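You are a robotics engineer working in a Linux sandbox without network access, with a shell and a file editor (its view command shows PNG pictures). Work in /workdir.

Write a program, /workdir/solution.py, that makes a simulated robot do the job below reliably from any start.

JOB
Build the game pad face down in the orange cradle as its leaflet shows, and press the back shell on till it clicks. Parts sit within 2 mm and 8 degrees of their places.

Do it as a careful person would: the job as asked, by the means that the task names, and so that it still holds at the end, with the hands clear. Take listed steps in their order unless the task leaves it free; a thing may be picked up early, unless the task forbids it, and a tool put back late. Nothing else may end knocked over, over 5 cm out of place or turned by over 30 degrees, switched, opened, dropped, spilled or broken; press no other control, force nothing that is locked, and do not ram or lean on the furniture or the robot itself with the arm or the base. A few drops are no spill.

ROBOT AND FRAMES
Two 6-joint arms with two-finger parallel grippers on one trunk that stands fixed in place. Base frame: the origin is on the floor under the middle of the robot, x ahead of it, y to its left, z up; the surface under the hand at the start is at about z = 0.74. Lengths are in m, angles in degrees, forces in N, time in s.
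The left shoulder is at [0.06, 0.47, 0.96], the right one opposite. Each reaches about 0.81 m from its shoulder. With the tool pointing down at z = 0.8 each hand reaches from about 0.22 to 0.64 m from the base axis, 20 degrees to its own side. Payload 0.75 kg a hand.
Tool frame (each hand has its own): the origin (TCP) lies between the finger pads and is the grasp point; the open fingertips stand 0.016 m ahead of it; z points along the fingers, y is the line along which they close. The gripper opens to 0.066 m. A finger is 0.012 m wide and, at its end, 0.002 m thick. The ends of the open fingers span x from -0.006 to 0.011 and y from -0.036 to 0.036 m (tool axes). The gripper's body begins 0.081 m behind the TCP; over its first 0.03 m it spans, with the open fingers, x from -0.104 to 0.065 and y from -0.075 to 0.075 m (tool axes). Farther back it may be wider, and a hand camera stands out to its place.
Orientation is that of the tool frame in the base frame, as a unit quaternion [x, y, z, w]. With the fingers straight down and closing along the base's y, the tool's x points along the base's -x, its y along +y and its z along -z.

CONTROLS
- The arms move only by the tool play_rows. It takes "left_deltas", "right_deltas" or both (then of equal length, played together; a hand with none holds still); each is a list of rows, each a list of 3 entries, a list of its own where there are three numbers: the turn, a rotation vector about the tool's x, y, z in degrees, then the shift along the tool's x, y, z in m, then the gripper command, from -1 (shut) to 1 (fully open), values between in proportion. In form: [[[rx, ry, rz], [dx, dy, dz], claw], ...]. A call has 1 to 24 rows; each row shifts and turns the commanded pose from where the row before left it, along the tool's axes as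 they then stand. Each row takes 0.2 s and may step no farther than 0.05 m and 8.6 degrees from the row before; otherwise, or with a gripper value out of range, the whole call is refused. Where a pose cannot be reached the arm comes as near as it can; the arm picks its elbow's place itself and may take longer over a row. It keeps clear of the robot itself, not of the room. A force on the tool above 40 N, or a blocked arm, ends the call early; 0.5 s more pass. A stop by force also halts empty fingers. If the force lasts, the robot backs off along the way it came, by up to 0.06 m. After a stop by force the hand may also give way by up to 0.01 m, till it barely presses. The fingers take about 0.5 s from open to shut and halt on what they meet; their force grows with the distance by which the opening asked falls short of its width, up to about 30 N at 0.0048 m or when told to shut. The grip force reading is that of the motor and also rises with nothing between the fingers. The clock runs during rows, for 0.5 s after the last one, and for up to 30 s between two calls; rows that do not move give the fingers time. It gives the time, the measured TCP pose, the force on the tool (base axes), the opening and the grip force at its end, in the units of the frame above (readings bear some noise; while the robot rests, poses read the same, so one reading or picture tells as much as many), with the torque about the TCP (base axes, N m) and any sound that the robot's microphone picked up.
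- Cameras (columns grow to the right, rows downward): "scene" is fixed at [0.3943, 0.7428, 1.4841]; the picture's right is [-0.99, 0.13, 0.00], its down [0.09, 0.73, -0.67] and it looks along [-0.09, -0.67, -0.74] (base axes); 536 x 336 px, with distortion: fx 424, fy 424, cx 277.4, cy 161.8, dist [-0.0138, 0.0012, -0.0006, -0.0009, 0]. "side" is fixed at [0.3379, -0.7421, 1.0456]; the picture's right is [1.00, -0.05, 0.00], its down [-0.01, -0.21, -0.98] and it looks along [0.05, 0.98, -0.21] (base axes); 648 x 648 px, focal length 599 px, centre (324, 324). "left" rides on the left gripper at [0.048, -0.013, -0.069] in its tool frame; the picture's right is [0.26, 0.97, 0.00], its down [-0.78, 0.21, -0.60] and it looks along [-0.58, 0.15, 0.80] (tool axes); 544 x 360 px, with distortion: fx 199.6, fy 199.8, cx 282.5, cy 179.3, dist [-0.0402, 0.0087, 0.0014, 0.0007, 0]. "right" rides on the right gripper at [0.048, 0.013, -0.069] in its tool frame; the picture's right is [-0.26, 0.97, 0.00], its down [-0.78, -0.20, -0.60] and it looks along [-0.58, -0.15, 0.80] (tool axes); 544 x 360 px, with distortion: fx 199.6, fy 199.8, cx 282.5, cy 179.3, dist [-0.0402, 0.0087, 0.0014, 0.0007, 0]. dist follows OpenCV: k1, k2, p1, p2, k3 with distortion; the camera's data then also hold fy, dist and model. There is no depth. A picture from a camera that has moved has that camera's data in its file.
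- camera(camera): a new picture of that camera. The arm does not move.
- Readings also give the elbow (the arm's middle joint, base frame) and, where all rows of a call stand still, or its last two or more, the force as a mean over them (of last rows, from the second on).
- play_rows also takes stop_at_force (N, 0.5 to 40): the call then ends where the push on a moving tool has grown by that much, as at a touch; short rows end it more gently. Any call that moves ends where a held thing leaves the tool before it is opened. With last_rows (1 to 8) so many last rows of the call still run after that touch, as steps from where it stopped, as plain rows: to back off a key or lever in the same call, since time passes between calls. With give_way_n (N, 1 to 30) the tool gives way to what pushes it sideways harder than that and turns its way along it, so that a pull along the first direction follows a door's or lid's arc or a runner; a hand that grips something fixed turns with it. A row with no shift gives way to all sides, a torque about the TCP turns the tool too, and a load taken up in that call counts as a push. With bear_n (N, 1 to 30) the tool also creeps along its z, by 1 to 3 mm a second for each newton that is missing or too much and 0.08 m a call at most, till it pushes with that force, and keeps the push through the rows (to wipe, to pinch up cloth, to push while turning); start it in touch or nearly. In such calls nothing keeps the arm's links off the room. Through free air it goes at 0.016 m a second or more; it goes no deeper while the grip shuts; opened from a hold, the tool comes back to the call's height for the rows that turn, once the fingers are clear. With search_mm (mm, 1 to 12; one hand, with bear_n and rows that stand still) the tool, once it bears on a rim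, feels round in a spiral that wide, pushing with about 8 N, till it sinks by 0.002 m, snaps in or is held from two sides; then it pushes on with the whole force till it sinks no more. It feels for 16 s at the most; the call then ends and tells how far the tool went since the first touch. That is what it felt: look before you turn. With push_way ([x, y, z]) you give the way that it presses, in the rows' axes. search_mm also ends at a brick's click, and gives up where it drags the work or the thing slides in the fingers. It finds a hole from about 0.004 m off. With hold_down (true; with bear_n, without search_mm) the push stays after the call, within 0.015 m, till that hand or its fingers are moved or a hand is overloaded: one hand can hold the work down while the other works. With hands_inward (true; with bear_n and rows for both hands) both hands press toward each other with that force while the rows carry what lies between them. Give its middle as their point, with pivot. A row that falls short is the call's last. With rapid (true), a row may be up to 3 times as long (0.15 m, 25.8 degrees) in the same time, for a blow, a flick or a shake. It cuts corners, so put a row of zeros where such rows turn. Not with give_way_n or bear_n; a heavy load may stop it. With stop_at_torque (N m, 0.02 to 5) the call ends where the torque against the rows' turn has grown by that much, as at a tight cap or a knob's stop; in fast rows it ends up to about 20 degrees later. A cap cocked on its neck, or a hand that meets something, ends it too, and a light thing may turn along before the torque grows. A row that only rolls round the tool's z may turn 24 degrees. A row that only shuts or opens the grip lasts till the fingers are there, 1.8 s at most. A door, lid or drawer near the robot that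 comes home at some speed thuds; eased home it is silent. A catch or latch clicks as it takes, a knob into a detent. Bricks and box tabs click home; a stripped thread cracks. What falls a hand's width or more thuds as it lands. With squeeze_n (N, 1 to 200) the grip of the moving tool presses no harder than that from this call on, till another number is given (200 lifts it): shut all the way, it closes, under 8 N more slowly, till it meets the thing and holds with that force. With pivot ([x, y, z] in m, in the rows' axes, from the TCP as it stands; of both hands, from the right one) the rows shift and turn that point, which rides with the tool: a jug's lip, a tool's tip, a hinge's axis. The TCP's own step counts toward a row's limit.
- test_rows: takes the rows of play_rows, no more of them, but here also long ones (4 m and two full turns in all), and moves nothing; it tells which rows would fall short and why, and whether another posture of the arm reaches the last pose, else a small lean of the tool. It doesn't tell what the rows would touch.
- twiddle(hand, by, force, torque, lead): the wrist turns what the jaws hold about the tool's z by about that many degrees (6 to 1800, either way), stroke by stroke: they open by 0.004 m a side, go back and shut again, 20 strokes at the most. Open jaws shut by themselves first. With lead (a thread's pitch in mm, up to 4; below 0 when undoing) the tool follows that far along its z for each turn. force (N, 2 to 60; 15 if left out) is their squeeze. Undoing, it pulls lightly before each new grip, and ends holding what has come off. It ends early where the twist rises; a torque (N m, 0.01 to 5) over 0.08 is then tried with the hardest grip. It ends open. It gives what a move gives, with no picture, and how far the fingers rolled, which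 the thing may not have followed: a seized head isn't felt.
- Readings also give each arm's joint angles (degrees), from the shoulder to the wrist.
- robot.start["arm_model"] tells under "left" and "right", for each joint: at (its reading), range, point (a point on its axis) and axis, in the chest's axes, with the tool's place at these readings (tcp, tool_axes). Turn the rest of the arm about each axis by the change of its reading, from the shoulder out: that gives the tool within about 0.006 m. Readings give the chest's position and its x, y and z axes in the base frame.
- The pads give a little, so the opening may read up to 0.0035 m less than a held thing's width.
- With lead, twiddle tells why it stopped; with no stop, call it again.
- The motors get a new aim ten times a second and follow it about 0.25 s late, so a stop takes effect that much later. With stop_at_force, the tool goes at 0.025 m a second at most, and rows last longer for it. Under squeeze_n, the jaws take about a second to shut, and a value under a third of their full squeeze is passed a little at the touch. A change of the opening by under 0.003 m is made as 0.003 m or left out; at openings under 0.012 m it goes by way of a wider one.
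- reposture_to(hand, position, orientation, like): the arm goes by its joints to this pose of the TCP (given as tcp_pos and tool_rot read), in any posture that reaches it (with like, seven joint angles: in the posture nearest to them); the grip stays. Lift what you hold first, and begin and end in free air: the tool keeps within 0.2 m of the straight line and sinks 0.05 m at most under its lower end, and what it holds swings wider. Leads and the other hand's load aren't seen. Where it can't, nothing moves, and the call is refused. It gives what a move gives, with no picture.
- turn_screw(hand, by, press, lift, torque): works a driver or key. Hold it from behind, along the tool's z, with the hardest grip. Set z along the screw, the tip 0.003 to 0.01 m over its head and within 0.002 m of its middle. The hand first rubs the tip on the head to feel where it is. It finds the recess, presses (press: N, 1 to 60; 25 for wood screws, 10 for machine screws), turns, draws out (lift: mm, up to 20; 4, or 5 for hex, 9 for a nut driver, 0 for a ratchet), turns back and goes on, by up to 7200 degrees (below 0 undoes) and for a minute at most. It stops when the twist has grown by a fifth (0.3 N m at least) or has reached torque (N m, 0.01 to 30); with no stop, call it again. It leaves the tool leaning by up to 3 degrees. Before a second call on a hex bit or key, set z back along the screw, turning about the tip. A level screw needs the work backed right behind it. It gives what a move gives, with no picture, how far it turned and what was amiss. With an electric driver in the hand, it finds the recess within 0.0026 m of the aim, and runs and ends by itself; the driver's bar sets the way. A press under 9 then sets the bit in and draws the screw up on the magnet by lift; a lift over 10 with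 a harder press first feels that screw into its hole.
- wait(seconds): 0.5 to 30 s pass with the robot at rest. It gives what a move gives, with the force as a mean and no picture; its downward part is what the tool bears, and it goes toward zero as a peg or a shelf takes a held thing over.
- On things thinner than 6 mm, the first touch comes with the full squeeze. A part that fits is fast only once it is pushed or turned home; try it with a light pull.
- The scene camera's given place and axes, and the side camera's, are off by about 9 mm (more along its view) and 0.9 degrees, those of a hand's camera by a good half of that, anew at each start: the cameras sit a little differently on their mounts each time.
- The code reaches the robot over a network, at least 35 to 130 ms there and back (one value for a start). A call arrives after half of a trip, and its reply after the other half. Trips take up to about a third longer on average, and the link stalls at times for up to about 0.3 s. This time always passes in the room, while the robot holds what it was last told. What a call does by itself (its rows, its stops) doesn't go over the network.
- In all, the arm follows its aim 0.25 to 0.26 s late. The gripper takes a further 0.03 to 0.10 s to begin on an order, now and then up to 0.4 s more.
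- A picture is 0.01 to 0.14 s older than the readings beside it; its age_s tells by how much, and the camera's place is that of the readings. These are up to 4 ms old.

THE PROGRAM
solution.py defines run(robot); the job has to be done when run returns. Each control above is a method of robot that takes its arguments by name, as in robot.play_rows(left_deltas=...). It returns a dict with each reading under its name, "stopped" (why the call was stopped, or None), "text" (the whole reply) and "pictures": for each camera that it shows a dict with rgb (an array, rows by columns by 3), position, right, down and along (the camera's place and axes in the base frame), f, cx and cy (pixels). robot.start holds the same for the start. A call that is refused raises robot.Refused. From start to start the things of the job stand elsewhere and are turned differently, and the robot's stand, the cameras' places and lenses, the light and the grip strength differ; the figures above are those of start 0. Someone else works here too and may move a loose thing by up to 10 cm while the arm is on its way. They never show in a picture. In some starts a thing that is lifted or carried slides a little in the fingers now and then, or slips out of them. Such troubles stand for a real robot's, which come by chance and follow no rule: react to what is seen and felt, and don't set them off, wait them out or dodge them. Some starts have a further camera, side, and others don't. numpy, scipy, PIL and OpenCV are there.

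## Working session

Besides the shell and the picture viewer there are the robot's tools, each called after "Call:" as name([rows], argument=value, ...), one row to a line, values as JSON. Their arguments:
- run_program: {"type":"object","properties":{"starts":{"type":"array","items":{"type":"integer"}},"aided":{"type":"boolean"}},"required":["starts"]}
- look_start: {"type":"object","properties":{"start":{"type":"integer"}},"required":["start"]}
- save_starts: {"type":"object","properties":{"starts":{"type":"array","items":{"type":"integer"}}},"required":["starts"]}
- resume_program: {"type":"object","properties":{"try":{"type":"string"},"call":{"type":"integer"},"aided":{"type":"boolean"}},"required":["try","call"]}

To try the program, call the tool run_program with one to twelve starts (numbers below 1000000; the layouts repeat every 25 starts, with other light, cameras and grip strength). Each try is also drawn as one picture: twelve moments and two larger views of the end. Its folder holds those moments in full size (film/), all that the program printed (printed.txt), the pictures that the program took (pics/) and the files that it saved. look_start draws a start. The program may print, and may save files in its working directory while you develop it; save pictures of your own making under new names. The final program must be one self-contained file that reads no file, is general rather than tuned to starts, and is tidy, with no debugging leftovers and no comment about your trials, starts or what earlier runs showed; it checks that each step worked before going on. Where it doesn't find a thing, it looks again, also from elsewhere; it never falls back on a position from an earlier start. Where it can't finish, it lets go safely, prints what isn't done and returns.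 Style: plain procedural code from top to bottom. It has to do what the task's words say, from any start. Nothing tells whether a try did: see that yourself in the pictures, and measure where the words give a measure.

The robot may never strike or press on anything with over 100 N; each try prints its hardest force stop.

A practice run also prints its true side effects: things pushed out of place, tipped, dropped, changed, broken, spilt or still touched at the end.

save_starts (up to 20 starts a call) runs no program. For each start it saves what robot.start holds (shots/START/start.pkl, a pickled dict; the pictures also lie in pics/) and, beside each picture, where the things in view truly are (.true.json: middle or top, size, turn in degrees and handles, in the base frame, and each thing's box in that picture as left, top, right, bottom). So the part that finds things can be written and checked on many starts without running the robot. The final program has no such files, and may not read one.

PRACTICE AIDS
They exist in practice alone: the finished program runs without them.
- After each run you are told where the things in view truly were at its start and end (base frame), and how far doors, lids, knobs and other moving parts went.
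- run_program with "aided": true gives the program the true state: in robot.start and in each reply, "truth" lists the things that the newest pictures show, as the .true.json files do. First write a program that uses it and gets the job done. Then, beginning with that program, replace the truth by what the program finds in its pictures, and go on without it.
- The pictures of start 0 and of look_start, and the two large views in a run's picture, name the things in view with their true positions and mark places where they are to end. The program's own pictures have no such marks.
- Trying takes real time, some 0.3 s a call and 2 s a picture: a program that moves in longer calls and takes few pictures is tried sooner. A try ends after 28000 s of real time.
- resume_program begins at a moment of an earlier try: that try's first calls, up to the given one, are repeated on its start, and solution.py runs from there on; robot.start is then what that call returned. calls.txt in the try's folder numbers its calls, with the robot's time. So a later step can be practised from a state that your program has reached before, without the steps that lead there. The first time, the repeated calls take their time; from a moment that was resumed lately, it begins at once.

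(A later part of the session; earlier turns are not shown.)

```bash
cd /workdir && cat src/d_vision.py src/e_belief.py
```

```text
# ---------------------------------------------------------------- drawing the model as a camera would see it

FINE = 2
FINGERS = -2
MAT = -1


def make_view(picture):
    """The picture without lens distortion, at FINE times its size."""
    rows, columns = picture["rgb"].shape[:2]
    lens = np.array([[picture["f"], 0, picture["cx"]], [0, picture.get("fy", picture["f"]), picture["cy"]], [0, 0, 1]])
    focal, centre = picture["f"] * FINE, np.array([picture["cx"], picture["cy"]]) * FINE
    ideal = np.array([[focal, 0, centre[0]], [0, focal, centre[1]], [0, 0, 1]])
    maps = cv2.initUndistortRectifyMap(lens, np.array(picture.get("dist", np.zeros(5)), float), None, ideal,
                                       (columns * FINE, rows * FINE), cv2.CV_32FC1)
    image = cv2.remap(picture["rgb"].astype(np.float32), *maps, cv2.INTER_CUBIC, borderMode=cv2.BORDER_REPLICATE)
    return SimpleNamespace(image=image, focal=focal, centre=centre, size=np.array(image.shape[1::-1]))


def project(view, points):
    return points[..., :2] / np.maximum(points[..., 2:], 0.002) * view.focal + view.centre


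def rays(view, pixels):
    return np.concatenate([(pixels - view.centre) / view.focal, np.ones(np.shape(pixels)[:-1] + (1,))], axis=-1)


def counted(first, counts):
    """Which run each entry belongs to, and its value, for runs first, first + 1, ... of these lengths."""
    run = np.repeat(np.arange(len(counts)), counts)
    return run, np.arange(len(run)) + np.repeat(first - np.cumsum(counts) + counts, counts)


def render(view, bodies, corner, size, zoom=1.0):
    """Rasterise (owner, mesh, pose in the camera) bodies: the face and 1 / depth at each pixel of a window."""
    width, height = int(size[0] * zoom), int(size[1] * zoom)
    lens = SimpleNamespace(focal=view.focal * zoom, centre=(view.centre - corner + 0.5) * zoom - 0.5)
    nearest = np.zeros(width * height, np.int64)
    owners, paints, normals = [[MAT]], [[0]], [np.zeros((1, 3))]
    for owner, mesh, pose in bodies:
        normal = mesh.normal @ pose[:3, :3].T
        offset = np.sum(normal * apply(pose, mesh.middle), axis=1)
        facing = offset[mesh.face] < -1e-6
        a, b, face = apply(pose, mesh.start[facing]), apply(pose, mesh.end[facing]), mesh.face[facing]
        cut = (a[:, 2] < 0.002) != (b[:, 2] < 0.002)
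        knee = a[cut] + (b[cut] - a[cut]) * (0.002 - a[cut, 2:]) / (b[cut, 2:] - a[cut, 2:])
        a, b = project(lens, np.vstack([a[~cut], a[cut], knee])), project(lens, np.vstack([b[~cut], knee, b[cut]]))
        face = np.r_[face[~cut], face[cut], face[cut]]
        ends = np.clip(np.ceil(np.sort(np.c_[a[:, 1], b[:, 1]])), 0, height).astype(int)
        edge, row = counted(ends[:, 0], ends[:, 1] - ends[:, 0])
        x = a[edge, 0] + (row - a[edge, 1]) * (b - a)[edge, 0] / (b - a)[edge, 1]
        order = np.lexsort((x, row, face[edge]))
        x = np.clip(np.ceil(x[order]), 0, width).astype(int).reshape(-1, 2)
        row, face = row[order[::2]], face[edge[order[::2]]]
        plane = normal[face] / offset[face, None] * 1e7
        near = np.sum(plane * rays(lens, np.c_[x[:, 0], row]), axis=1).astype(np.int64) << 16
        slope = (plane[:, 0] / lens.focal).astype(np.int64) << 16
        span, step = counted(0, x[:, 1] - x[:, 0])
        np.maximum.at(nearest, (row * width + x[:, 0])[span] + step,
                      (near + face + sum(map(len, owners)))[span] + slope[span] * step)
        owners.append([owner] * len(normal))
        paints.append(mesh.paint)
        normals.append(normal)
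    nearest = nearest.reshape(height, width)
    return SimpleNamespace(face=(nearest & 0xFFFF).astype(np.int32), near=(nearest >> 16).astype(np.float32) / 1e7,
                           owner=np.concatenate(owners), paint=np.concatenate(paints), normal=np.vstack(normals))


def shade(drawing, up):
    """Expected colour of each face under light from above."""
    level = np.where(drawing.owner == MAT, 1.0, drawing.normal @ up)
    return (np.array(list(PAINT.values()))[drawing.paint] * (0.6 + 0.4 * level[:, None])).astype(np.float32)


def sums_by(index, values, count):
    return np.stack([np.bincount(index, values[:, c], count) for c in range(values.shape[1])], axis=1)


def adapt_colours(drawing, colour, image, inner):
    """Face colours as the picture shows them at the inner pixels; thin faces follow others of their paint."""
    face = drawing.face[inner]
    seen, area = sums_by(face, image[inner], len(colour)), np.bincount(face, minlength=len(colour))[:, None]
    expected = colour * area
    gain = (seen.sum() + 1) / (expected.sum() + 1)
    paint_gain = ((sums_by(drawing.paint, seen, len(PAINT)) + 500 * gain)
                  / (sums_by(drawing.paint, expected, len(PAINT)) + 500))
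    return ((seen + 6 * colour * paint_gain[drawing.paint]) / (area + 6)).astype(np.float32)


def grow(mask, pixels):
    return cv2.dilate(mask.astype(np.uint8), np.ones((2 * pixels + 1,) * 2, np.uint8)) > 0


def slopes(image):
    return cv2.Sobel(image, cv2.CV_32F, 1, 0, scale=1 / 8), cv2.Sobel(image, cv2.CV_32F, 0, 1, scale=1 / 8)


def window_for(view, bodies, owner, margin):
    """Corner and size of the part of the picture round a body, or None if it is out of view."""
    points = np.vstack([apply(pose, mesh.start) for who, mesh, pose in bodies if who == owner])
    pixels = project(view, points)
    low = np.maximum(pixels.min(axis=0) - margin, 0).astype(int) // 4 * 4
    high = np.minimum(pixels.max(axis=0) + margin, view.size).astype(int) // 4 * 4
    return (low, high - low) if points[:, 2].max() > 0.02 and np.all(high - low >= 16) else None


def cut_out(view, corner, size):
    return view.image[corner[1]:corner[1] + size[1], corner[0]:corner[0] + size[0]]


# ---------------------------------------------------------------- matching the drawing to the picture

CLOSE_SEARCH = ((10, True), (5, True))
WIDE_SEARCH = ((16, False), (8, True), (5, True))
PLAIN_EDGE = np.exp(-np.arange(-5, 6) ** 2 / 6).astype(np.float32)


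def edge_field(image):
    """Colour gradients, saturated so that faint and strong edges count nearly alike."""
    field = np.dstack(slopes(cv2.GaussianBlur(image, (0, 0), 0.9)))
    return field / np.sqrt(np.sum(field ** 2, axis=2, keepdims=True) + 36)


def best_shift(view, bodies, owner, up, reach):
    """Slide the drawn body over the picture by up to reach pixels: the best score and its shift."""
    window = window_for(view, bodies, owner, 8)
    if window is None:
        return 0.0, np.zeros(2)
    corner, size = window
    step = 4 if size.prod() > 60000 else 2
    reach = int(np.ceil(reach / step))
    drawing = render(view, bodies, corner, size, 2 / step)
    who = drawing.owner[drawing.face[::2, ::2]]
    drawn = edge_field(cv2.resize(shade(drawing, up)[drawing.face], None, fx=0.5, fy=0.5, interpolation=cv2.INTER_AREA))
    drawn *= (grow(who == owner, 1) & ~(grow(who == FINGERS, 2) & (owner != FINGERS)))[..., None]
    around = size + 2 * reach * step
    seen = cv2.getRectSubPix(view.image, tuple(map(int, around)), tuple(map(float, corner + (size - 1) / 2)))
    seen = edge_field(cv2.resize(seen, tuple(map(int, around // step)), interpolation=cv2.INTER_AREA))
    score = sum(cv2.matchTemplate(seen[..., c:c + 3].copy(), drawn[..., c:c + 3].copy(), cv2.TM_CCORR) for c in (0, 3))
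    row, column = np.unravel_index(score.argmax(), score.shape)
    return float(score.max() / (np.sum(drawn ** 2) + 5)), (np.array([column, row]) - reach) * step


def profiles(image, pixels, normals, half):
    """Colour slopes across edges, averaged a little along them."""
    across = np.arange(-half - 1, half + 2)[None, :, None] * normals[:, None]
    total = 0
    for side in (-2, 0, 2):
        places = (pixels[:, None] + across + side * normals[:, None, ::-1] * (1, -1)).astype(np.float32)
        total = total + cv2.remap(image, places, None, cv2.INTER_LINEAR, borderMode=cv2.BORDER_REPLICATE)
    return (total[:, 2:] - total[:, :-2]) / 6


def match_edges(view, bodies, owner, up, reach, adapt):
    """Points on the body's drawn edges, and how well the picture fits at each offset across them."""
    window = window_for(view, bodies, owner, 14)
    if window is None:
        return None
    corner, size = window
    drawing = render(view, bodies, corner, size)
    colour = shade(drawing, up)
    sharp = colour[drawing.face]
    jump = np.zeros(drawing.face.shape, bool)
    jump[:, 1:] |= cv2.transform(cv2.absdiff(sharp[:, 1:], sharp[:, :-1]), np.ones((1, 3))) > 18
    jump[1:] |= cv2.transform(cv2.absdiff(sharp[1:], sharp[:-1]), np.ones((1, 3))) > 18
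    who = drawing.owner[drawing.face]
    vague = drawing.paint[drawing.face] == list(PAINT).index("vague")
    usable = jump & grow(who == owner, 1) & ~grow(vague | (who == FINGERS) & (owner != FINGERS), 6)
    row, column = np.nonzero(usable[8:-8, 8:-8])
    keep = np.unique(row // 3 * size[0] + column // 3, return_index=True)[1]
    keep = keep[np.linspace(0, len(keep) - 1, min(len(keep), 1200)).astype(int)]
    row, column = row[keep] + 8, column[keep] + 8
    beside = np.array([(0, 0), (0, -1), (-1, 0)])
    side = beside[drawing.near[row[:, None] + beside[:, 0], column[:, None] + beside[:, 1]].argmax(axis=1)]
    row, column = row + side[:, 0], column + side[:, 1]
    own = who[row, column] == owner
    row, column = row[own], column[own]
    if len(row) < 12:
        return None
    inner = ~grow(jump, 2)
    adapted = adapt_colours(drawing, colour, cut_out(view, corner, size), inner)
    faces = drawing.face[inner & (who == owner)]
    tint = np.median(off_colour(adapted[faces], colour[faces])) if len(faces) else 0.0
    colour = adapted if adapt else colour
    if size.prod() < 50000:
        drawn = cv2.resize(colour[render(view, bodies, corner, size, 2).face], None, fx=0.5, fy=0.5,
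                           interpolation=cv2.INTER_AREA)
    else:
        drawn = colour[drawing.face]
    dx, dy = slopes(cv2.GaussianBlur(sharp, (0, 0), 1.5))
    patch = np.mgrid[-2:3, -2:3].reshape(2, 1, -1)
    dx, dy = (d[row[:, None] + patch[0], column[:, None] + patch[1]] for d in (dx, dy))
    angle = 0.5 * np.arctan2(2 * np.sum(dx * dy, axis=(1, 2)), np.sum(dx * dx - dy * dy, axis=(1, 2)))
    normals, pixels = np.c_[np.cos(angle), np.sin(angle)], np.c_[column, row].astype(float)
    taper = np.hanning(13)[1:-1].astype(np.float32)
    model = profiles(cv2.GaussianBlur(drawn, (0, 0), 1.4), pixels, normals, 5)
    seen = profiles(view.image, pixels + corner, normals, 5 + reach)
    seen = np.lib.stride_tricks.sliding_window_view(seen, len(taper), axis=1)
    shared = np.einsum("nsck,nkc->ns", seen, model * taper[:, None])
    seen_power = np.einsum("nsck,nsck,k->ns", seen, seen, taper)
    model_power = np.einsum("nkc,nkc,k->n", model, model, taper)[:, None]
    fit = shared / np.sqrt((seen_power + 0.08 * model_power + 15) * (model_power + 15))
    if adapt:
        step = np.einsum("nsck,k->nsc", seen, PLAIN_EDGE * taper) / np.sqrt(PLAIN_EDGE ** 2 @ taper)
        single = np.sum(np.einsum("nkc,k->nc", model, PLAIN_EDGE * taper) ** 2, axis=1)[:, None] + 15
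        single = single > 0.85 * model_power * (PLAIN_EDGE ** 2 @ taper)
        fit = np.maximum(fit, 0.75 * single * np.linalg.norm(step, axis=2) / np.sqrt(seen_power + 20))
    points = rays(view, pixels + corner) / drawing.near[row, column, None]
    return SimpleNamespace(points=points, pixels=pixels + corner, normals=normals, fit=fit, tint=float(tint))


def off_colour(seen, painted):
    """How far colours are from their paint, allowing for shade and for glare."""
    seen, painted = ((colours + 8) / np.sum(colours + 8, axis=-1, keepdims=True) - 1 / 3 for colours in (seen, painted))
    strength = np.sum(seen * painted, axis=-1, keepdims=True) / (np.sum(painted ** 2, axis=-1, keepdims=True) + 1e-9)
    return np.linalg.norm(seen - np.clip(strength, 0.4, 1.4) * painted, axis=-1)


def edge_offsets(edges, expected, spread):
    """For each edge point the best fitting offset near the expected one, and how well it fits."""
    reach = edges.fit.shape[1] // 2
    before, fit, after = edges.fit[:, :-2], edges.fit[:, 1:-1], edges.fit[:, 2:]
    offsets = np.arange(1 - reach, reach) + 0.5 * (after - before) / np.maximum(2 * fit - before - after, 1e-6)
    merit = np.where((fit >= before) & (fit > after), fit, 0) / (1 + ((offsets - expected[:, None]) / spread) ** 2 / 4)
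    best = np.arange(len(fit)), merit.argmax(axis=1)
    return np.where(merit[best] > 0, offsets[best], 0), np.where(merit[best] > 0, fit[best], 0)


def edge_motion(view, edges, pose, local):
    """How far edge points have moved across their edges at this pose, and how that changes with the pose."""
    points = apply(pose, local)
    moved = np.sum((project(view, points) - edges.pixels) * edges.normals, axis=1)
    along = np.c_[edges.normals, -np.sum(edges.normals * points[:, :2], axis=1) / points[:, 2]]
    along = (along * view.focal / points[:, 2:]) @ pose[:3, :3]
    return moved, np.c_[np.cross(local, along), along]


def fit_pose(view, bodies, owner, up, pose, prior, doubt, passes):
    """Refine a body's pose in the camera from the picture's edges, given a prior pose and its covariance."""
    stiffness, drawn_at = np.linalg.inv(doubt), next(p for who, _, p in bodies if who == owner)
    for reach, adapt in passes:
        moved = [(who, mesh, pose @ inverse(drawn_at) @ p if who == owner else p) for who, mesh, p in bodies]
        edges = match_edges(view, moved, owner, up, reach, adapt)
        if edges is None:
            return None
        local = apply(inverse(pose), edges.points)
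        noise = 0.6 ** 2 * (1 + len(local) / 100)
        for spread in np.geomspace(reach / 2, 0.7, 8):
            expected, jacobian = edge_motion(view, edges, pose, local)
            offsets, fit = edge_offsets(edges, expected, spread)
            error = offsets - expected
            weight = np.clip(fit * 2 - 0.8, 0, 1) ** 2 / (1 + (error / spread / 1.5) ** 2) ** 2
            information = jacobian.T @ (jacobian * weight[:, None]) / noise
            pull = jacobian.T @ (weight * error) / noise
            step = np.linalg.solve(information + stiffness, pull - stiffness @ to_twist(inverse(prior) @ pose))
            pose = pose @ from_twist(step)
    good = (fit > 0.55) & (np.abs(error) < 1.5)
    return SimpleNamespace(pose=pose, information=information, pull=pull - information @ step, share=good.mean(),
                           count=int(good.sum()), tint=edges.tint, quality=float(weight.mean()))


# ---------------------------------------------------------------- where things are: one Kalman filter for all

# An arm's errors: joint offsets and the give of shoulder and elbow (degrees), the place of its base, a fixed twist
# of the tool, and a twist that drifts as the posture changes.
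DRIFT = twist_scale(0.25, 0.7)
ARM_DOUBT = np.r_[0.8, 1.0, 1.2, 2.0, 2.0, 2.0, 0.5, 1.0, 3 * MM, 3 * MM, 4 * MM, twist_scale(0.3, 1.0), DRIFT]
TOOL_OFFSET = np.array([0, 0, 0, -1.1, 0, -2.5]) * MM


def tool_pose(arm, q, errors=None):
    """Where the tool truly is when the motors read q."""
    errors = arm.errors if errors is None else errors
    upper, fore = np.sin(np.radians([q[1] + UPPER_ARM_BEND, q[1] + q[2]]))
    give = np.r_[0, errors[6] * (0.8 * upper + 0.5 * fore), errors[7] * 0.5 * fore, 0, 0, 0]
    return (shift(*errors[8:11]) @ forward(arm.hand, q + errors[:6] + give)
            @ from_twist(TOOL_OFFSET + errors[11:17] + errors[17:]))


def motor_angles(arm, pose):
    """What the motors read when the tool truly is at this pose."""
    q = joints_for(arm.hand, pose)
    for _ in range(4):
        q = joints_for(arm.hand, forward(arm.hand, q) @ inverse(tool_pose(arm, q)) @ pose)
    return q


def arm_moved(job, arm, q):
    keep, slot = np.exp(-norm((q - arm.q) * (1.5, 1.5, 1, 0.7, 0.7, 0.4)) / 60), arm.slot[17:]
    arm.q = q
    arm.errors[17:] *= keep
    job.doubt[slot] *= keep
    job.doubt[:, slot] *= keep
    job.doubt[slot, slot] += (1 - keep ** 2) * DRIFT ** 2


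def where(thing):
    """Pose in the base frame of a hand or a part."""
    if thing.kind == "arm":
        return tool_pose(thing, thing.q)
    return thing.pose if thing.parent is None else where(thing.parent) @ thing.pose


def sensitivity(job, thing):
    """How the pose of a hand or a part twists with each state of the filter."""
    matrix = np.zeros((6, len(job.doubt)))
    if thing.kind == "arm":
        matrix[:, thing.slot] = slopes_of(lambda errors: tool_pose(thing, thing.q, errors), thing.errors)
        return matrix
    matrix[:, thing.slot] = np.eye(6)
    return matrix if thing.parent is None else matrix + adjoint(inverse(thing.pose)) @ sensitivity(job, thing.parent)


def relative(job, frame, part):
    """Pose of a part as seen from a hand, another part or (None) the base, and its sensitivity."""
    if frame is None:
        return where(part), sensitivity(job, part)
    pose = inverse(where(frame)) @ where(part)
    return pose, sensitivity(job, part) - adjoint(inverse(pose)) @ sensitivity(job, frame)


def loosen(job, part, doubt):
    job.doubt[np.ix_(part.slot, part.slot)] += doubt


def attach(job, part, parent):
    """From now on the part rides with this hand or part, or (None) stays on the table."""
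    change = np.eye(len(job.doubt))
    part.pose, change[part.slot] = relative(job, parent, part)
    part.parent, job.doubt = parent, change @ job.doubt @ change.T


def suppose(job, part, pose, doubt, parent=None):
    """Drop what was known about a part and start from this pose."""
    part.pose, part.parent = pose, parent
    job.doubt[part.slot] = 0
    job.doubt[:, part.slot] = 0
    loosen(job, part, doubt)


def forget(job, part):
    suppose(job, part, None, 0)
    part.sure = part.done = False


def correct(job, matrix, information, pull, noise):
    """Take in a measurement of matrix @ state, given by its information and its weighted surprise."""
    shared = job.doubt @ matrix.T
    gain = shared @ np.linalg.inv(information @ (matrix @ shared + noise) + np.eye(len(matrix)))
    job.doubt -= gain @ information @ shared.T
    job.doubt = (job.doubt + job.doubt.T) / 2
    step = gain @ pull
    for arm in job.arms:
        arm.errors = arm.errors + step[arm.slot]
    for part in job.parts:
        if part.pose is not None:
            part.pose = part.pose @ from_twist(step[part.slot])
```

```bash
cd /workdir && cat src/f_seeing.py src/g_moving.py
```

```text
# ---------------------------------------------------------------- finding and following the parts in the pictures

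MAP_CORNER, MAP_SIZE = np.array([0.04, -0.6]), np.array([800, 1200])
STUMP_HEIGHT = 0.008
TARGET = 0


def camera_pose(picture):
    left, _, right = np.linalg.svd(np.c_[picture["right"], picture["down"], picture["along"]])
    return make_pose(left @ right, picture["position"])


def slid(view, pose, pixels, up):
    """The pose moved across the picture by so many pixels, level with where it was."""
    ray = rays(view, project(view, pose[:3, 3]) + pixels)
    return make_pose(pose[:3, :3], ray * (up @ pose[:3, 3]) / (up @ ray))


def calibrate_camera(arm, picture):
    """Learn from the open fingers how the camera sits on the hand, and from the mat how it sees colours."""
    view, mount = make_view(picture), inverse(forward(arm.hand, arm.q)) @ camera_pose(picture)
    mesh, up, guesses = finger_mesh(arm.opening), -mount[2, :3], []
    for depth in np.arange(-18, 19, 3) * MM:
        pose = shift(0, 0, depth) @ inverse(mount)
        for reach in (60, 16):
            score, pixels = best_shift(view, [(FINGERS, mesh, pose)], FINGERS, up, reach)
            pose = slid(view, pose, pixels, np.array([0, 0, 1]))
        guesses.append((score, pose))
    doubt = adjoint(mount) @ variance(0.4, (4, 4, 8)) @ adjoint(mount).T
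    fits = [fit_pose(view, [(FINGERS, mesh, pose)], FINGERS, up, pose, inverse(mount), doubt, WIDE_SEARCH)
            for _, pose in sorted(guesses, key=lambda guess: -guess[0])[:2]]
    fit = max(filter(None, fits), key=lambda fit: fit.quality)
    red, green, blue = view.image.transpose(2, 0, 1)
    mat = view.image[(green > 1.15 * red) & (green > 1.02 * blue) & (green > 60)]
    if fit.quality > arm.eye_quality and len(mat) > 10000:
        arm.eye, arm.eye_quality = fit.pose, fit.quality
        arm.gains = np.float32(PAINT["mat"] / np.median(mat, axis=0))
    note("eye", arm.hand, fit.share, fit.quality, arm.gains)  #dev


def tone(colours):
    """Colours on a scale on which light and shade count for little."""
    logs = np.log(np.maximum(np.float32(colours), 0) + 12)
    return logs - 0.75 * logs.mean(axis=-1, keepdims=True)


def unlike(view, paint):
    return np.linalg.norm(view.tones - tone(PAINT[paint]), axis=2)


def look(job, arm):
    """A new picture from a hand's camera."""
    picture = job.robot.camera(camera=arm.hand)["pictures"][arm.hand]
    if arm.eye_quality < 0.5 and arm.opening > 0.06 and not load_of(job, arm):
        calibrate_camera(arm, picture)
    view = make_view(picture)
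    view.image *= arm.gains
    view.arm, view.fingers = arm, (FINGERS, finger_mesh(arm.opening), arm.eye)
    view.tones = tone(cv2.GaussianBlur(view.image, (0, 0), 1.2)[::FINE, ::FINE])
    view.hidden = grow(render(view, [view.fingers], np.zeros(2), view.size, 1 / FINE).face > 0, 3)
    view.mat = (unlike(view, "mat") < 0.14) & ~view.hidden
    return view


def load_of(job, arm):
    return next((part for part in job.parts if part.parent is arm), None)


def world_in(view):
    """Pose of the base frame in the camera."""
    return view.arm.eye @ inverse(where(view.arm))


def on_map(view, mask, height):
    """Which cells of the map, taken at this height over the table, lie in a mask of the picture."""
    pose = world_in(view) @ shift(*MAP_CORNER, TABLE_Z + height)
    lens = np.array([[view.focal, 0, view.centre[0]], [0, view.focal, view.centre[1]], [0, 0, FINE]])
    to_picture = lens @ np.c_[pose[:3, 1] * MM, pose[:3, 0] * MM, pose[:3, 3]]
    steep = rays(view, FINE * np.indices(mask.shape)[::-1].transpose(1, 2, 0)) @ pose[:3, 2] < -0.45
    return cv2.warpPerspective(np.uint8(mask & steep), to_picture, tuple(MAP_SIZE[::-1]),
                               flags=cv2.WARP_INVERSE_MAP | cv2.INTER_NEAREST) > 0


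def covered_by(view, parts):
    """The pixels that show these parts, as far as their places are known."""
    bodies = [(TARGET, part.mesh, world_in(view) @ where(part)) for part in parts if part.pose is not None]
    return grow(render(view, bodies, np.zeros(2), view.size, 1 / FINE).face > 0, 1)


def note_stumps(job, view):
    """Mark on the map the rests and holders that a close picture shows."""
    strange = (view.tones[..., 1] - view.tones[..., 0] < 0.09) & ~view.hidden & ~grow(covered_by(view, job.parts), 1)
    job.stumps |= on_map(view, strange, STUMP_HEIGHT - MM)
    job.stumps &= ~on_map(view, view.mat, MM)
    job.bare |= on_map(view, view.mat, 0)


def scenery(job, view, part, pose):
    """The bodies to draw for a part at this pose in the camera: itself, the fingers and its neighbours."""
    def cone(thing, at):
        distance = norm(at[:3, 3])
        return at[:3, 3] / distance, np.arcsin(min(1, (norm(thing.size) / 2 + 0.012) / distance))

    bodies, camera = [(TARGET, part.mesh, pose), view.fingers], world_in(view)
    axis, width = cone(part, pose)
    for other in job.parts:
        if other is not part and other.pose is not None:
            at = camera @ where(other)
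            other_axis, other_width = cone(other, at)
            if axis @ other_axis > np.cos(width + other_width):
                bodies.append((TARGET + 1, other.mesh, at))
    return bodies


def believable(fit, share):
    return fit is not None and fit.share > share and fit.count >= 10 and fit.tint < 0.06


def take_in(job, view, part, fit):
    pose, matrix = relative(job, view.arm, part)
    surprise = to_twist(inverse(view.arm.eye @ pose) @ fit.pose)
    correct(job, matrix, fit.information, fit.information @ surprise + fit.pull,
            variance(0.08, 0.7 * norm(fit.pose[:3, 3])))


def track(job, view, part, share=0.62):
    """Fit a part near where it is expected, and correct the filter by it. False if it isn't seen there."""
    pose, matrix = relative(job, view.arm, part)
    pose, up = view.arm.eye @ pose, world_in(view)[:3, 2]
    if pose[2, 3] < 0.02:
        return False
    doubt = 4 * matrix @ job.doubt @ matrix.T + variance(0.5, 0.5)
    bodies = scenery(job, view, part, pose)
    reach = np.clip(np.sqrt(np.trace(doubt[3:, 3:])) * view.focal / pose[2, 3], 8, 80)
    fit = fit_pose(view, bodies, TARGET, up, pose, pose, doubt, CLOSE_SEARCH) if reach < 14 else None
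    if not believable(fit, 0.78):
        guess = slid(view, pose, best_shift(view, bodies, TARGET, up, reach)[1], up)
        wide = fit_pose(view, bodies, TARGET, up, guess, pose, doubt, WIDE_SEARCH)
        fit = max(filter(None, (fit, wide)), key=lambda fit: fit.quality, default=None)
    note_fit("track", job, view, part, fit, pose)  #dev
    if not believable(fit, share):
        return False
    surprise = to_twist(inverse(pose) @ fit.pose)
    if surprise @ np.linalg.solve(doubt, surprise) > 12:
        return False
    take_in(job, view, part, fit)
    return True


def patches(job, view, part):
    """Patches on the mat of a part's colour and about its size, the likeliest first, as poses on the table."""
    distance, colour = unlike(view, part.paint), tone(PAINT[part.paint])
    taken = covered_by(view, [other for other in job.parts if other is not part and not part.upset])
    mask = (distance < unlike(view, "mat")) & (distance < 0.2 + 0.4 * norm(colour - colour.mean()))
    count, labels, stats, _ = cv2.connectedComponentsWithStats(np.uint8(mask & ~view.hidden & ~taken))
    camera, found = inverse(world_in(view)), []
    for label in 1 + np.flatnonzero(stats[1:, cv2.CC_STAT_AREA] >= 10):
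        blob = labels == label
        ways = rays(view, FINE * np.argwhere(blob)[:, ::-1]) @ camera[:3, :3].T
        if ways[:, 2].max() > -0.15:
            continue
        points = camera[:2, 3] + ways[:, :2] * (TABLE_Z + 0.01 - camera[2, 3]) / ways[:, 2:]
        (x, y), sides, angle = cv2.minAreaRect(np.float32(points))
        misfit = norm(np.log((np.sort(sides) + 0.004) / (np.sort(part.size[:2]) + 0.004)))
        if misfit < 0.7 and 0.17 < x < 0.76 and abs(y) < 0.52:
            rim = grow(blob, 5) & ~grow(blob, 2) & ~view.hidden
            surround = np.sum((view.mat | taken)[rim]) / (rim.sum() + 1)
            if surround > 0.3:
                pose = shift(x, y, TABLE_Z) @ rot("z", angle + 90 * (sides[1] > sides[0]))
                found.append((misfit + 3 * np.median(distance[blob]) - surround, pose))
    return [pose for _, pose in sorted(found, key=lambda entry: entry[0])]


def resting_poses(part):
    """The ways a part may lie at a spot, as (pose over the spot, doubt in the spot's axes)."""
    period = 360 // part.turns
    if part.kind == "key":
        turns = range(0, period, 15)
    else:
        turns = [base + extra for base in range(0, period, 90 if part.kind == "pad" else 180) for extra in (-7, 0, 7)]
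    if part.kind not in ("pad", "board"):
        return [(rot("z", turn), variance((0.05, 0.05, 15), (15, 15, 0.05))) for turn in turns]
    leans = [("x", 0), ("x", 16), ("x", -16)] + [("y", 16), ("y", -16)] * (part.kind == "pad")
    return [(shift(0, 0, 0.006) @ rot("z", turn) @ rot(*lean), variance((8, 8, 15), (15, 15, 4)))
            for turn in turns for lean in leans]


def recognise(job, view, part, spot):
    """Try each way the part may lie at a spot on the table, and adopt the best if the picture bears it out."""
    camera, hand = world_in(view), sensitivity(job, view.arm)
    up, others, guesses = camera[:3, 2], scenery(job, view, part, camera @ spot)[1:], []
    if (camera @ spot)[2, 3] < 0.03:
        return False
    reach = (0.008 + 0.15 * part.size[0]) * view.focal / (camera @ spot)[2, 3]
    for resting, doubt in resting_poses(part):
        pose, turn = camera @ spot @ resting, adjoint(inverse(resting))
        score, pixels = best_shift(view, [(TARGET, part.mesh, pose)] + others, TARGET, up, reach)
        guesses.append((score, slid(view, pose, pixels, up), turn @ doubt @ turn.T))
    best = None
    for _, pose, doubt in sorted(guesses, key=lambda guess: -guess[0])[:3]:
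        sway = adjoint(inverse(pose) @ view.arm.eye) @ hand
        fit = fit_pose(view, [(TARGET, part.mesh, pose)] + others, TARGET, up, pose, pose,
                       doubt + sway @ job.doubt @ sway.T, WIDE_SEARCH)
        note_fit("recognise", job, view, part, fit, pose)  #dev
        if believable(fit, 0.6 if part.kind == "board" else 0.68) and (best is None or fit.quality > best[0].quality):
            best = fit, pose, doubt
    if best is None:
        return False
    fit, pose, doubt = best
    suppose(job, part, inverse(camera) @ pose, doubt)
    take_in(job, view, part, fit)
    part.sure = norm(fit.pose[:3, 3]) < 0.19
    return True


def discover(job, view, part):
    """Look for a part anywhere in a picture, except where it was twice sought in vain."""
    spots = [spot for spot in patches(job, view, part)
             if sum(norm(spot[:2, 3] - place) < 0.02 for place in part.missed) < 2]
    return any(recognise(job, view, part, spot) for spot in spots[:3])


# ---------------------------------------------------------------- what the hands must keep clear of

STAND_FRONT, STAND_TOP = 0.175, 0.835


def hand_points(opening):
    """Points on the fingers and on the gripper's body, with its cameras, in the tool's frame."""
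    points = [[(x, y, -73) for x in (-35, 0, 35) for y in np.linspace(-78, 78, 7)],
              [(x, y, z) for x, z in ((66, -73), (52, -62), (-70, -84), (-106, -92), (-106, -150), (0, -200))
               for y in (-25, 0, 25)]]
    for side in (1, -1):
        rings = [at_height(*level) for level in finger_levels(opening, side)]
        rings += [rings[-1] + share * (rings[-2] - rings[-1]) for share in (0.1, 0.2, 0.35, 0.5, 0.75)]
        points += rings + [(ring + np.roll(ring, 1, axis=0))[::2] / 2 for ring in rings]
    return np.vstack(points) * MM


def cells(points):
    return tuple(np.clip(np.rint((points[:, :2] - MAP_CORNER) / MM), 0, MAP_SIZE - 1).astype(int).T)


def height_map(job, without=None):
    """How high the robot's stand and the known parts reach over each square millimetre."""
    heights = np.full(MAP_SIZE, TABLE_Z, np.float32)
    heights[:int((STAND_FRONT - MAP_CORNER[0]) / MM)] = STAND_TOP
    lens = SimpleNamespace(focal=10 / MM, centre=np.array([110, 110]))
    for part in job.parts:
        if part.pose is not None and part is not without:
            row, column = np.clip(np.ravel(cells(where(part)[None, :3, 3])), 110, MAP_SIZE - 110)
            above = shift(*(MAP_CORNER + (row * MM, column * MM)), TABLE_Z + 10) @ rot("z", -90) @ DOWN
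            near = render(lens, [(TARGET, part.mesh, inverse(above) @ where(part))], np.zeros(2), (220, 220)).near
            window = heights[row - 110:row + 110, column - 110:column + 110]
            np.maximum(window, TABLE_Z + 10 - 1 / np.maximum(near, 0.1), out=window)
    return heights


def widened(heights, millimetres):
    return cv2.dilate(heights, np.ones((2 * millimetres + 1,) * 2, np.uint8))


def clearance(heights, points):
    return float(np.min(points[:, 2] - heights[cells(points)]))


# ---------------------------------------------------------------- moving the arms

# A joint stays put until its command leads it by sag + friction. Per joint (degrees): a constant, the sag per
# load, the friction, and the friction per load. These are refined with every move.
LEAD = np.array([[0, 0, 0.22, 0], [0, -1.2, 0.2, 0.5], [0, -1.2, 0.15, 0.4],
                 [0, -8, 0.17, 0], [0, -8, 0.2, 0], [0, 0, 0.27, 0]], float)
LEAD_DOUBT = np.array([[0.05, 0, 0.1, 0], [0.2, 0.3, 0.1, 0.2], [0.2, 0.4, 0.1, 0.2],
                       [0.2, 6, 0.1, 2], [0.2, 6, 0.1, 2], [0.1, 0, 0.1, 0]])
COMMAND_SCATTER = twist_scale(0.17, 0.5)
UP = np.array([0.0, 0.0, 1.0])
PARK = {"left": shift(0.3, 0.42, 1.0) @ DOWN, "right": shift(0.3, -0.42, 1.0) @ DOWN}


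def read_pose(reply, hand):
    return make_pose(Rotation.from_quat(reply[hand + "_tool_rot"]).as_matrix(), reply[hand + "_tcp_pos"])


def take_readings(job, reply):
    job.reply = reply
    for arm in job.arms:
        arm_moved(job, arm, joints_for(arm.hand, read_pose(reply, arm.hand)))
        arm.opening = reply[arm.hand + "_gripper_width"]


def row_between(start, end, claw):
    step = to_twist(inverse(start) @ end)
    return [np.degrees(step[:3]).round(2).tolist(), step[3:].round(4).tolist(), claw]


def play(job, arm, poses, **options):
    """Take the arm's command through these poses. False if the robot cut the move short."""
    rows = []
    for pose in poses:
        while True:
            step = to_twist(inverse(arm.command) @ pose)
            pieces = np.ceil(max(np.degrees(norm(step[:3])) / 8.5, norm(step[3:]) / 0.049, 1))
            rows.append(row_between(np.eye(4), from_twist(step / pieces), arm.claw))
            arm.command = arm.command @ from_twist(np.r_[np.radians(rows[-1][0]), rows[-1][1]])
            if pieces == 1:
                break
    for first in range(0, len(rows), 24):
        take_readings(job, job.robot.play_rows(**{arm.hand + "_deltas": rows[first:first + 24]}, **options))
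        if job.reply["stopped"] or "out of reach" in job.reply["text"]:
            note("STOP", job.reply["stopped"])  #dev
            arm.command, arm.in_step = forward(arm.hand, arm.q + friction(arm, arm.q)[0]), False
            return False
    return True


def friction(arm, q):
    """For each joint the lead of the command at which it hangs slack, and the further lead at which it moves."""
    loads = gravity_loads(q)
    return arm.lead[:, 0] + arm.lead[:, 1] * loads, np.maximum(arm.lead[:, 2] + arm.lead[:, 3] * np.abs(loads), 0.05)


def joint_slopes(arm, q):
    return slopes_of(lambda angles: forward(arm.hand, angles), q)


def learn_friction(arm, ways):
    """Refine the arm's leads from where it has come to rest, its joints having last turned these ways (-1 to 1)."""
    loads = gravity_loads(arm.q)
    terms = (np.eye(6)[..., None] * np.c_[np.ones(6), loads, ways, ways * np.abs(loads)]).reshape(6, -1)
    scatter = np.linalg.inv(joint_slopes(arm, arm.q)) * COMMAND_SCATTER
    noise = scatter @ scatter.T + np.diag((0.04 + friction(arm, arm.q)[1] * (1.08 - np.abs(ways))) ** 2)
    arm.lead_doubt[::4, ::4] += np.eye(6) * (0.01 + 0.01 * min(norm(arm.q - arm.learnt_at), 10)) ** 2
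    shared = arm.lead_doubt @ terms.T
    gain = shared @ np.linalg.inv(terms @ shared + noise)
    miss = joints_for(arm.hand, arm.command) - arm.q - terms @ arm.lead.ravel()
    note_lead(arm, ways, miss)  #dev
    arm.lead += (gain @ miss).reshape(6, 4) / max(1, np.abs(miss).max())
    arm.lead_doubt -= gain @ shared.T
    arm.learnt_at = arm.q


def get_in_step(job, arm):
    """In free air, give the arm an absolute command, so that the program knows what it is aiming at."""
    pose = forward(arm.hand, arm.q + friction(arm, arm.q)[0])
    try:
        take_readings(job, job.robot.reposture_to(hand=arm.hand, position=pose[:3, 3].tolist(),
                                                  orientation=Rotation.from_matrix(pose[:3, :3]).as_quat().tolist()))
    except job.robot.Refused:
        return
    arm.command, arm.in_step = pose, True


def claw_for(opening):
    return float(np.clip(opening / 0.033 - 1, -1, 1))


def set_jaws(job, arm, opening, squeeze=200):
    arm.claw = claw_for(opening)
    play(job, arm, [arm.command], squeeze_n=squeeze)


def route(job, arm, goal, margin):
    """Tool poses, a row apart, that lead to the goal with this margin over everything on the way."""
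    load, start = load_of(job, arm), where(arm)
    heights, points = widened(height_map(job, load), 12), hand_points(arm.opening)
    if load:
        points = np.vstack([points, apply(load.pose, np.vstack([load.mesh.start, load.mesh.middle]))])
    angles = np.linspace(joints_for(arm.hand, start), joints_for(arm.hand, goal), 41)
    wrists = np.linspace(apply(start, (0, 0, -HAND_LENGTH)), apply(goal, (0, 0, -HAND_LENGTH)), 41)
    poses = [make_pose(forward(arm.hand, q)[:3, :3], wrist) @ shift(0, 0, HAND_LENGTH) for q, wrist in zip(angles, wrists)]
    places = np.array([pose[:2, 3] for pose in poses])
    needed = np.array([max(0, margin - clearance(heights, apply(pose, points))) for pose in poses])
    lifts = np.max(needed - 0.5 * np.linalg.norm(places - places[:, None], axis=2), axis=1)
    poses = ([shift(0, 0, lift) @ start for lift in np.arange(0, lifts[0], 0.002)]
             + [shift(0, 0, lift) @ pose for lift, pose in zip(lifts, poses)]
             + [shift(0, 0, lift) @ goal for lift in np.arange(0, lifts[-1], 0.002)[::-1]])
    effort = np.cumsum([0] + [max(angle_between(a, b) / 7.5, norm(a[:3, 3] - b[:3, 3]) / 0.035, 1e-6)
                              for a, b in zip(poses, poses[1:])])
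    pace = np.cumsum([0.25, 0.6] + [1] * int(np.ceil(max(effort[-1] - 1.7, 0))) + [0.6, 0.25])
    stops = np.minimum(np.interp(pace / pace[-1] * effort[-1], effort, np.arange(len(poses))), len(poses) - 1.000001)
    return [poses[int(stop)] @ from_twist(stop % 1 * to_twist(inverse(poses[int(stop)]) @ poses[int(stop) + 1]))
            for stop in stops]


def travel(job, arm, goal):
    """Move through free air to a tool pose, after parking the other arm. False if it doesn't get there."""
    for other in job.arms:
        if other is not arm and not other.parked and goal is not PARK[arm.hand]:
            travel(job, other, PARK[other.hand])
    for margin in (0.02, 0.045):
        if not arm.in_step:
            low = clearance(height_map(job, load_of(job, arm)), apply(where(arm), hand_points(arm.opening)))
            if low < 0.04:
                play(job, arm, [shift(0, 0, lift) @ arm.command for lift in (0.01, 0.025, 0.04)])
            get_in_step(job, arm)
        path = np.array([arm.q] + [motor_angles(arm, pose) for pose in route(job, arm, goal, margin)])
        commands = []
        for q, step in zip(path[1:], np.diff(path, axis=0)):
            slack, band = friction(arm, q)
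            commands.append(forward(arm.hand, q + slack + band * np.tanh(step / 0.05)))
        arrived = play(job, arm, commands + commands[-1:])
        arm.parked = arrived and goal is PARK[arm.hand]
        if arrived:
            learn_friction(arm, np.tanh((path[-1] - path[-2]) / 0.3))
            return True
    return False


def make_gauge(frame, degrees, millimetres):
    """Matrix that gives a twist of the tool a length over 1 where this frame in it strays by more than these."""
    return adjoint(inverse(frame)) / twist_scale(degrees, millimetres)[:, None]


def nudge(job, arm, goal, touching=False):
    """One short, straight move. Gives how far (mm) the fingertips have stayed above the goal."""
    wanted = motor_angles(arm, goal)
    slopes, (slack, band), step = joint_slopes(arm, wanted), friction(arm, wanted), wanted - arm.q
    length = max(norm(slopes[3:] @ step) / 0.012, np.degrees(norm(slopes[:3] @ step)) / 4)
    shares = np.sin(np.linspace(0, np.pi / 2, int(1.5 * length) + 2)) if length > 0.25 else [1]
    ways = np.tanh(1.5 * step / np.linalg.norm(np.linalg.inv(slopes) * COMMAND_SCATTER, axis=1))
    play(job, arm, [forward(arm.hand, wanted + slack + ways * band + (share - 1) * step) for share in shares])
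    short = (apply(where(arm), FINGERTIP) - apply(goal, FINGERTIP))[2] / MM
    if arm.in_step and not touching and short < 2:
        learn_friction(arm, ways)
    note("  nudge", step, "miss", (apply(where(arm), FINGERTIP) - apply(goal, FINGERTIP)) * 1e3)  #dev
    return short


def settle(job, arm, goal, gauge, tries):
    """Nudge the tool until it is at the goal, as near as the gauge asks. False if something holds it up."""
    held_up = 0
    for done in range(tries):
        if norm(gauge @ to_twist(inverse(goal) @ where(arm))) < 1 + 0.5 * done / tries:
            break
        held_up = held_up + 1 if nudge(job, arm, goal) > 2.5 else 0
        if held_up == 2 or not arm.in_step:
            return False
    return True
```

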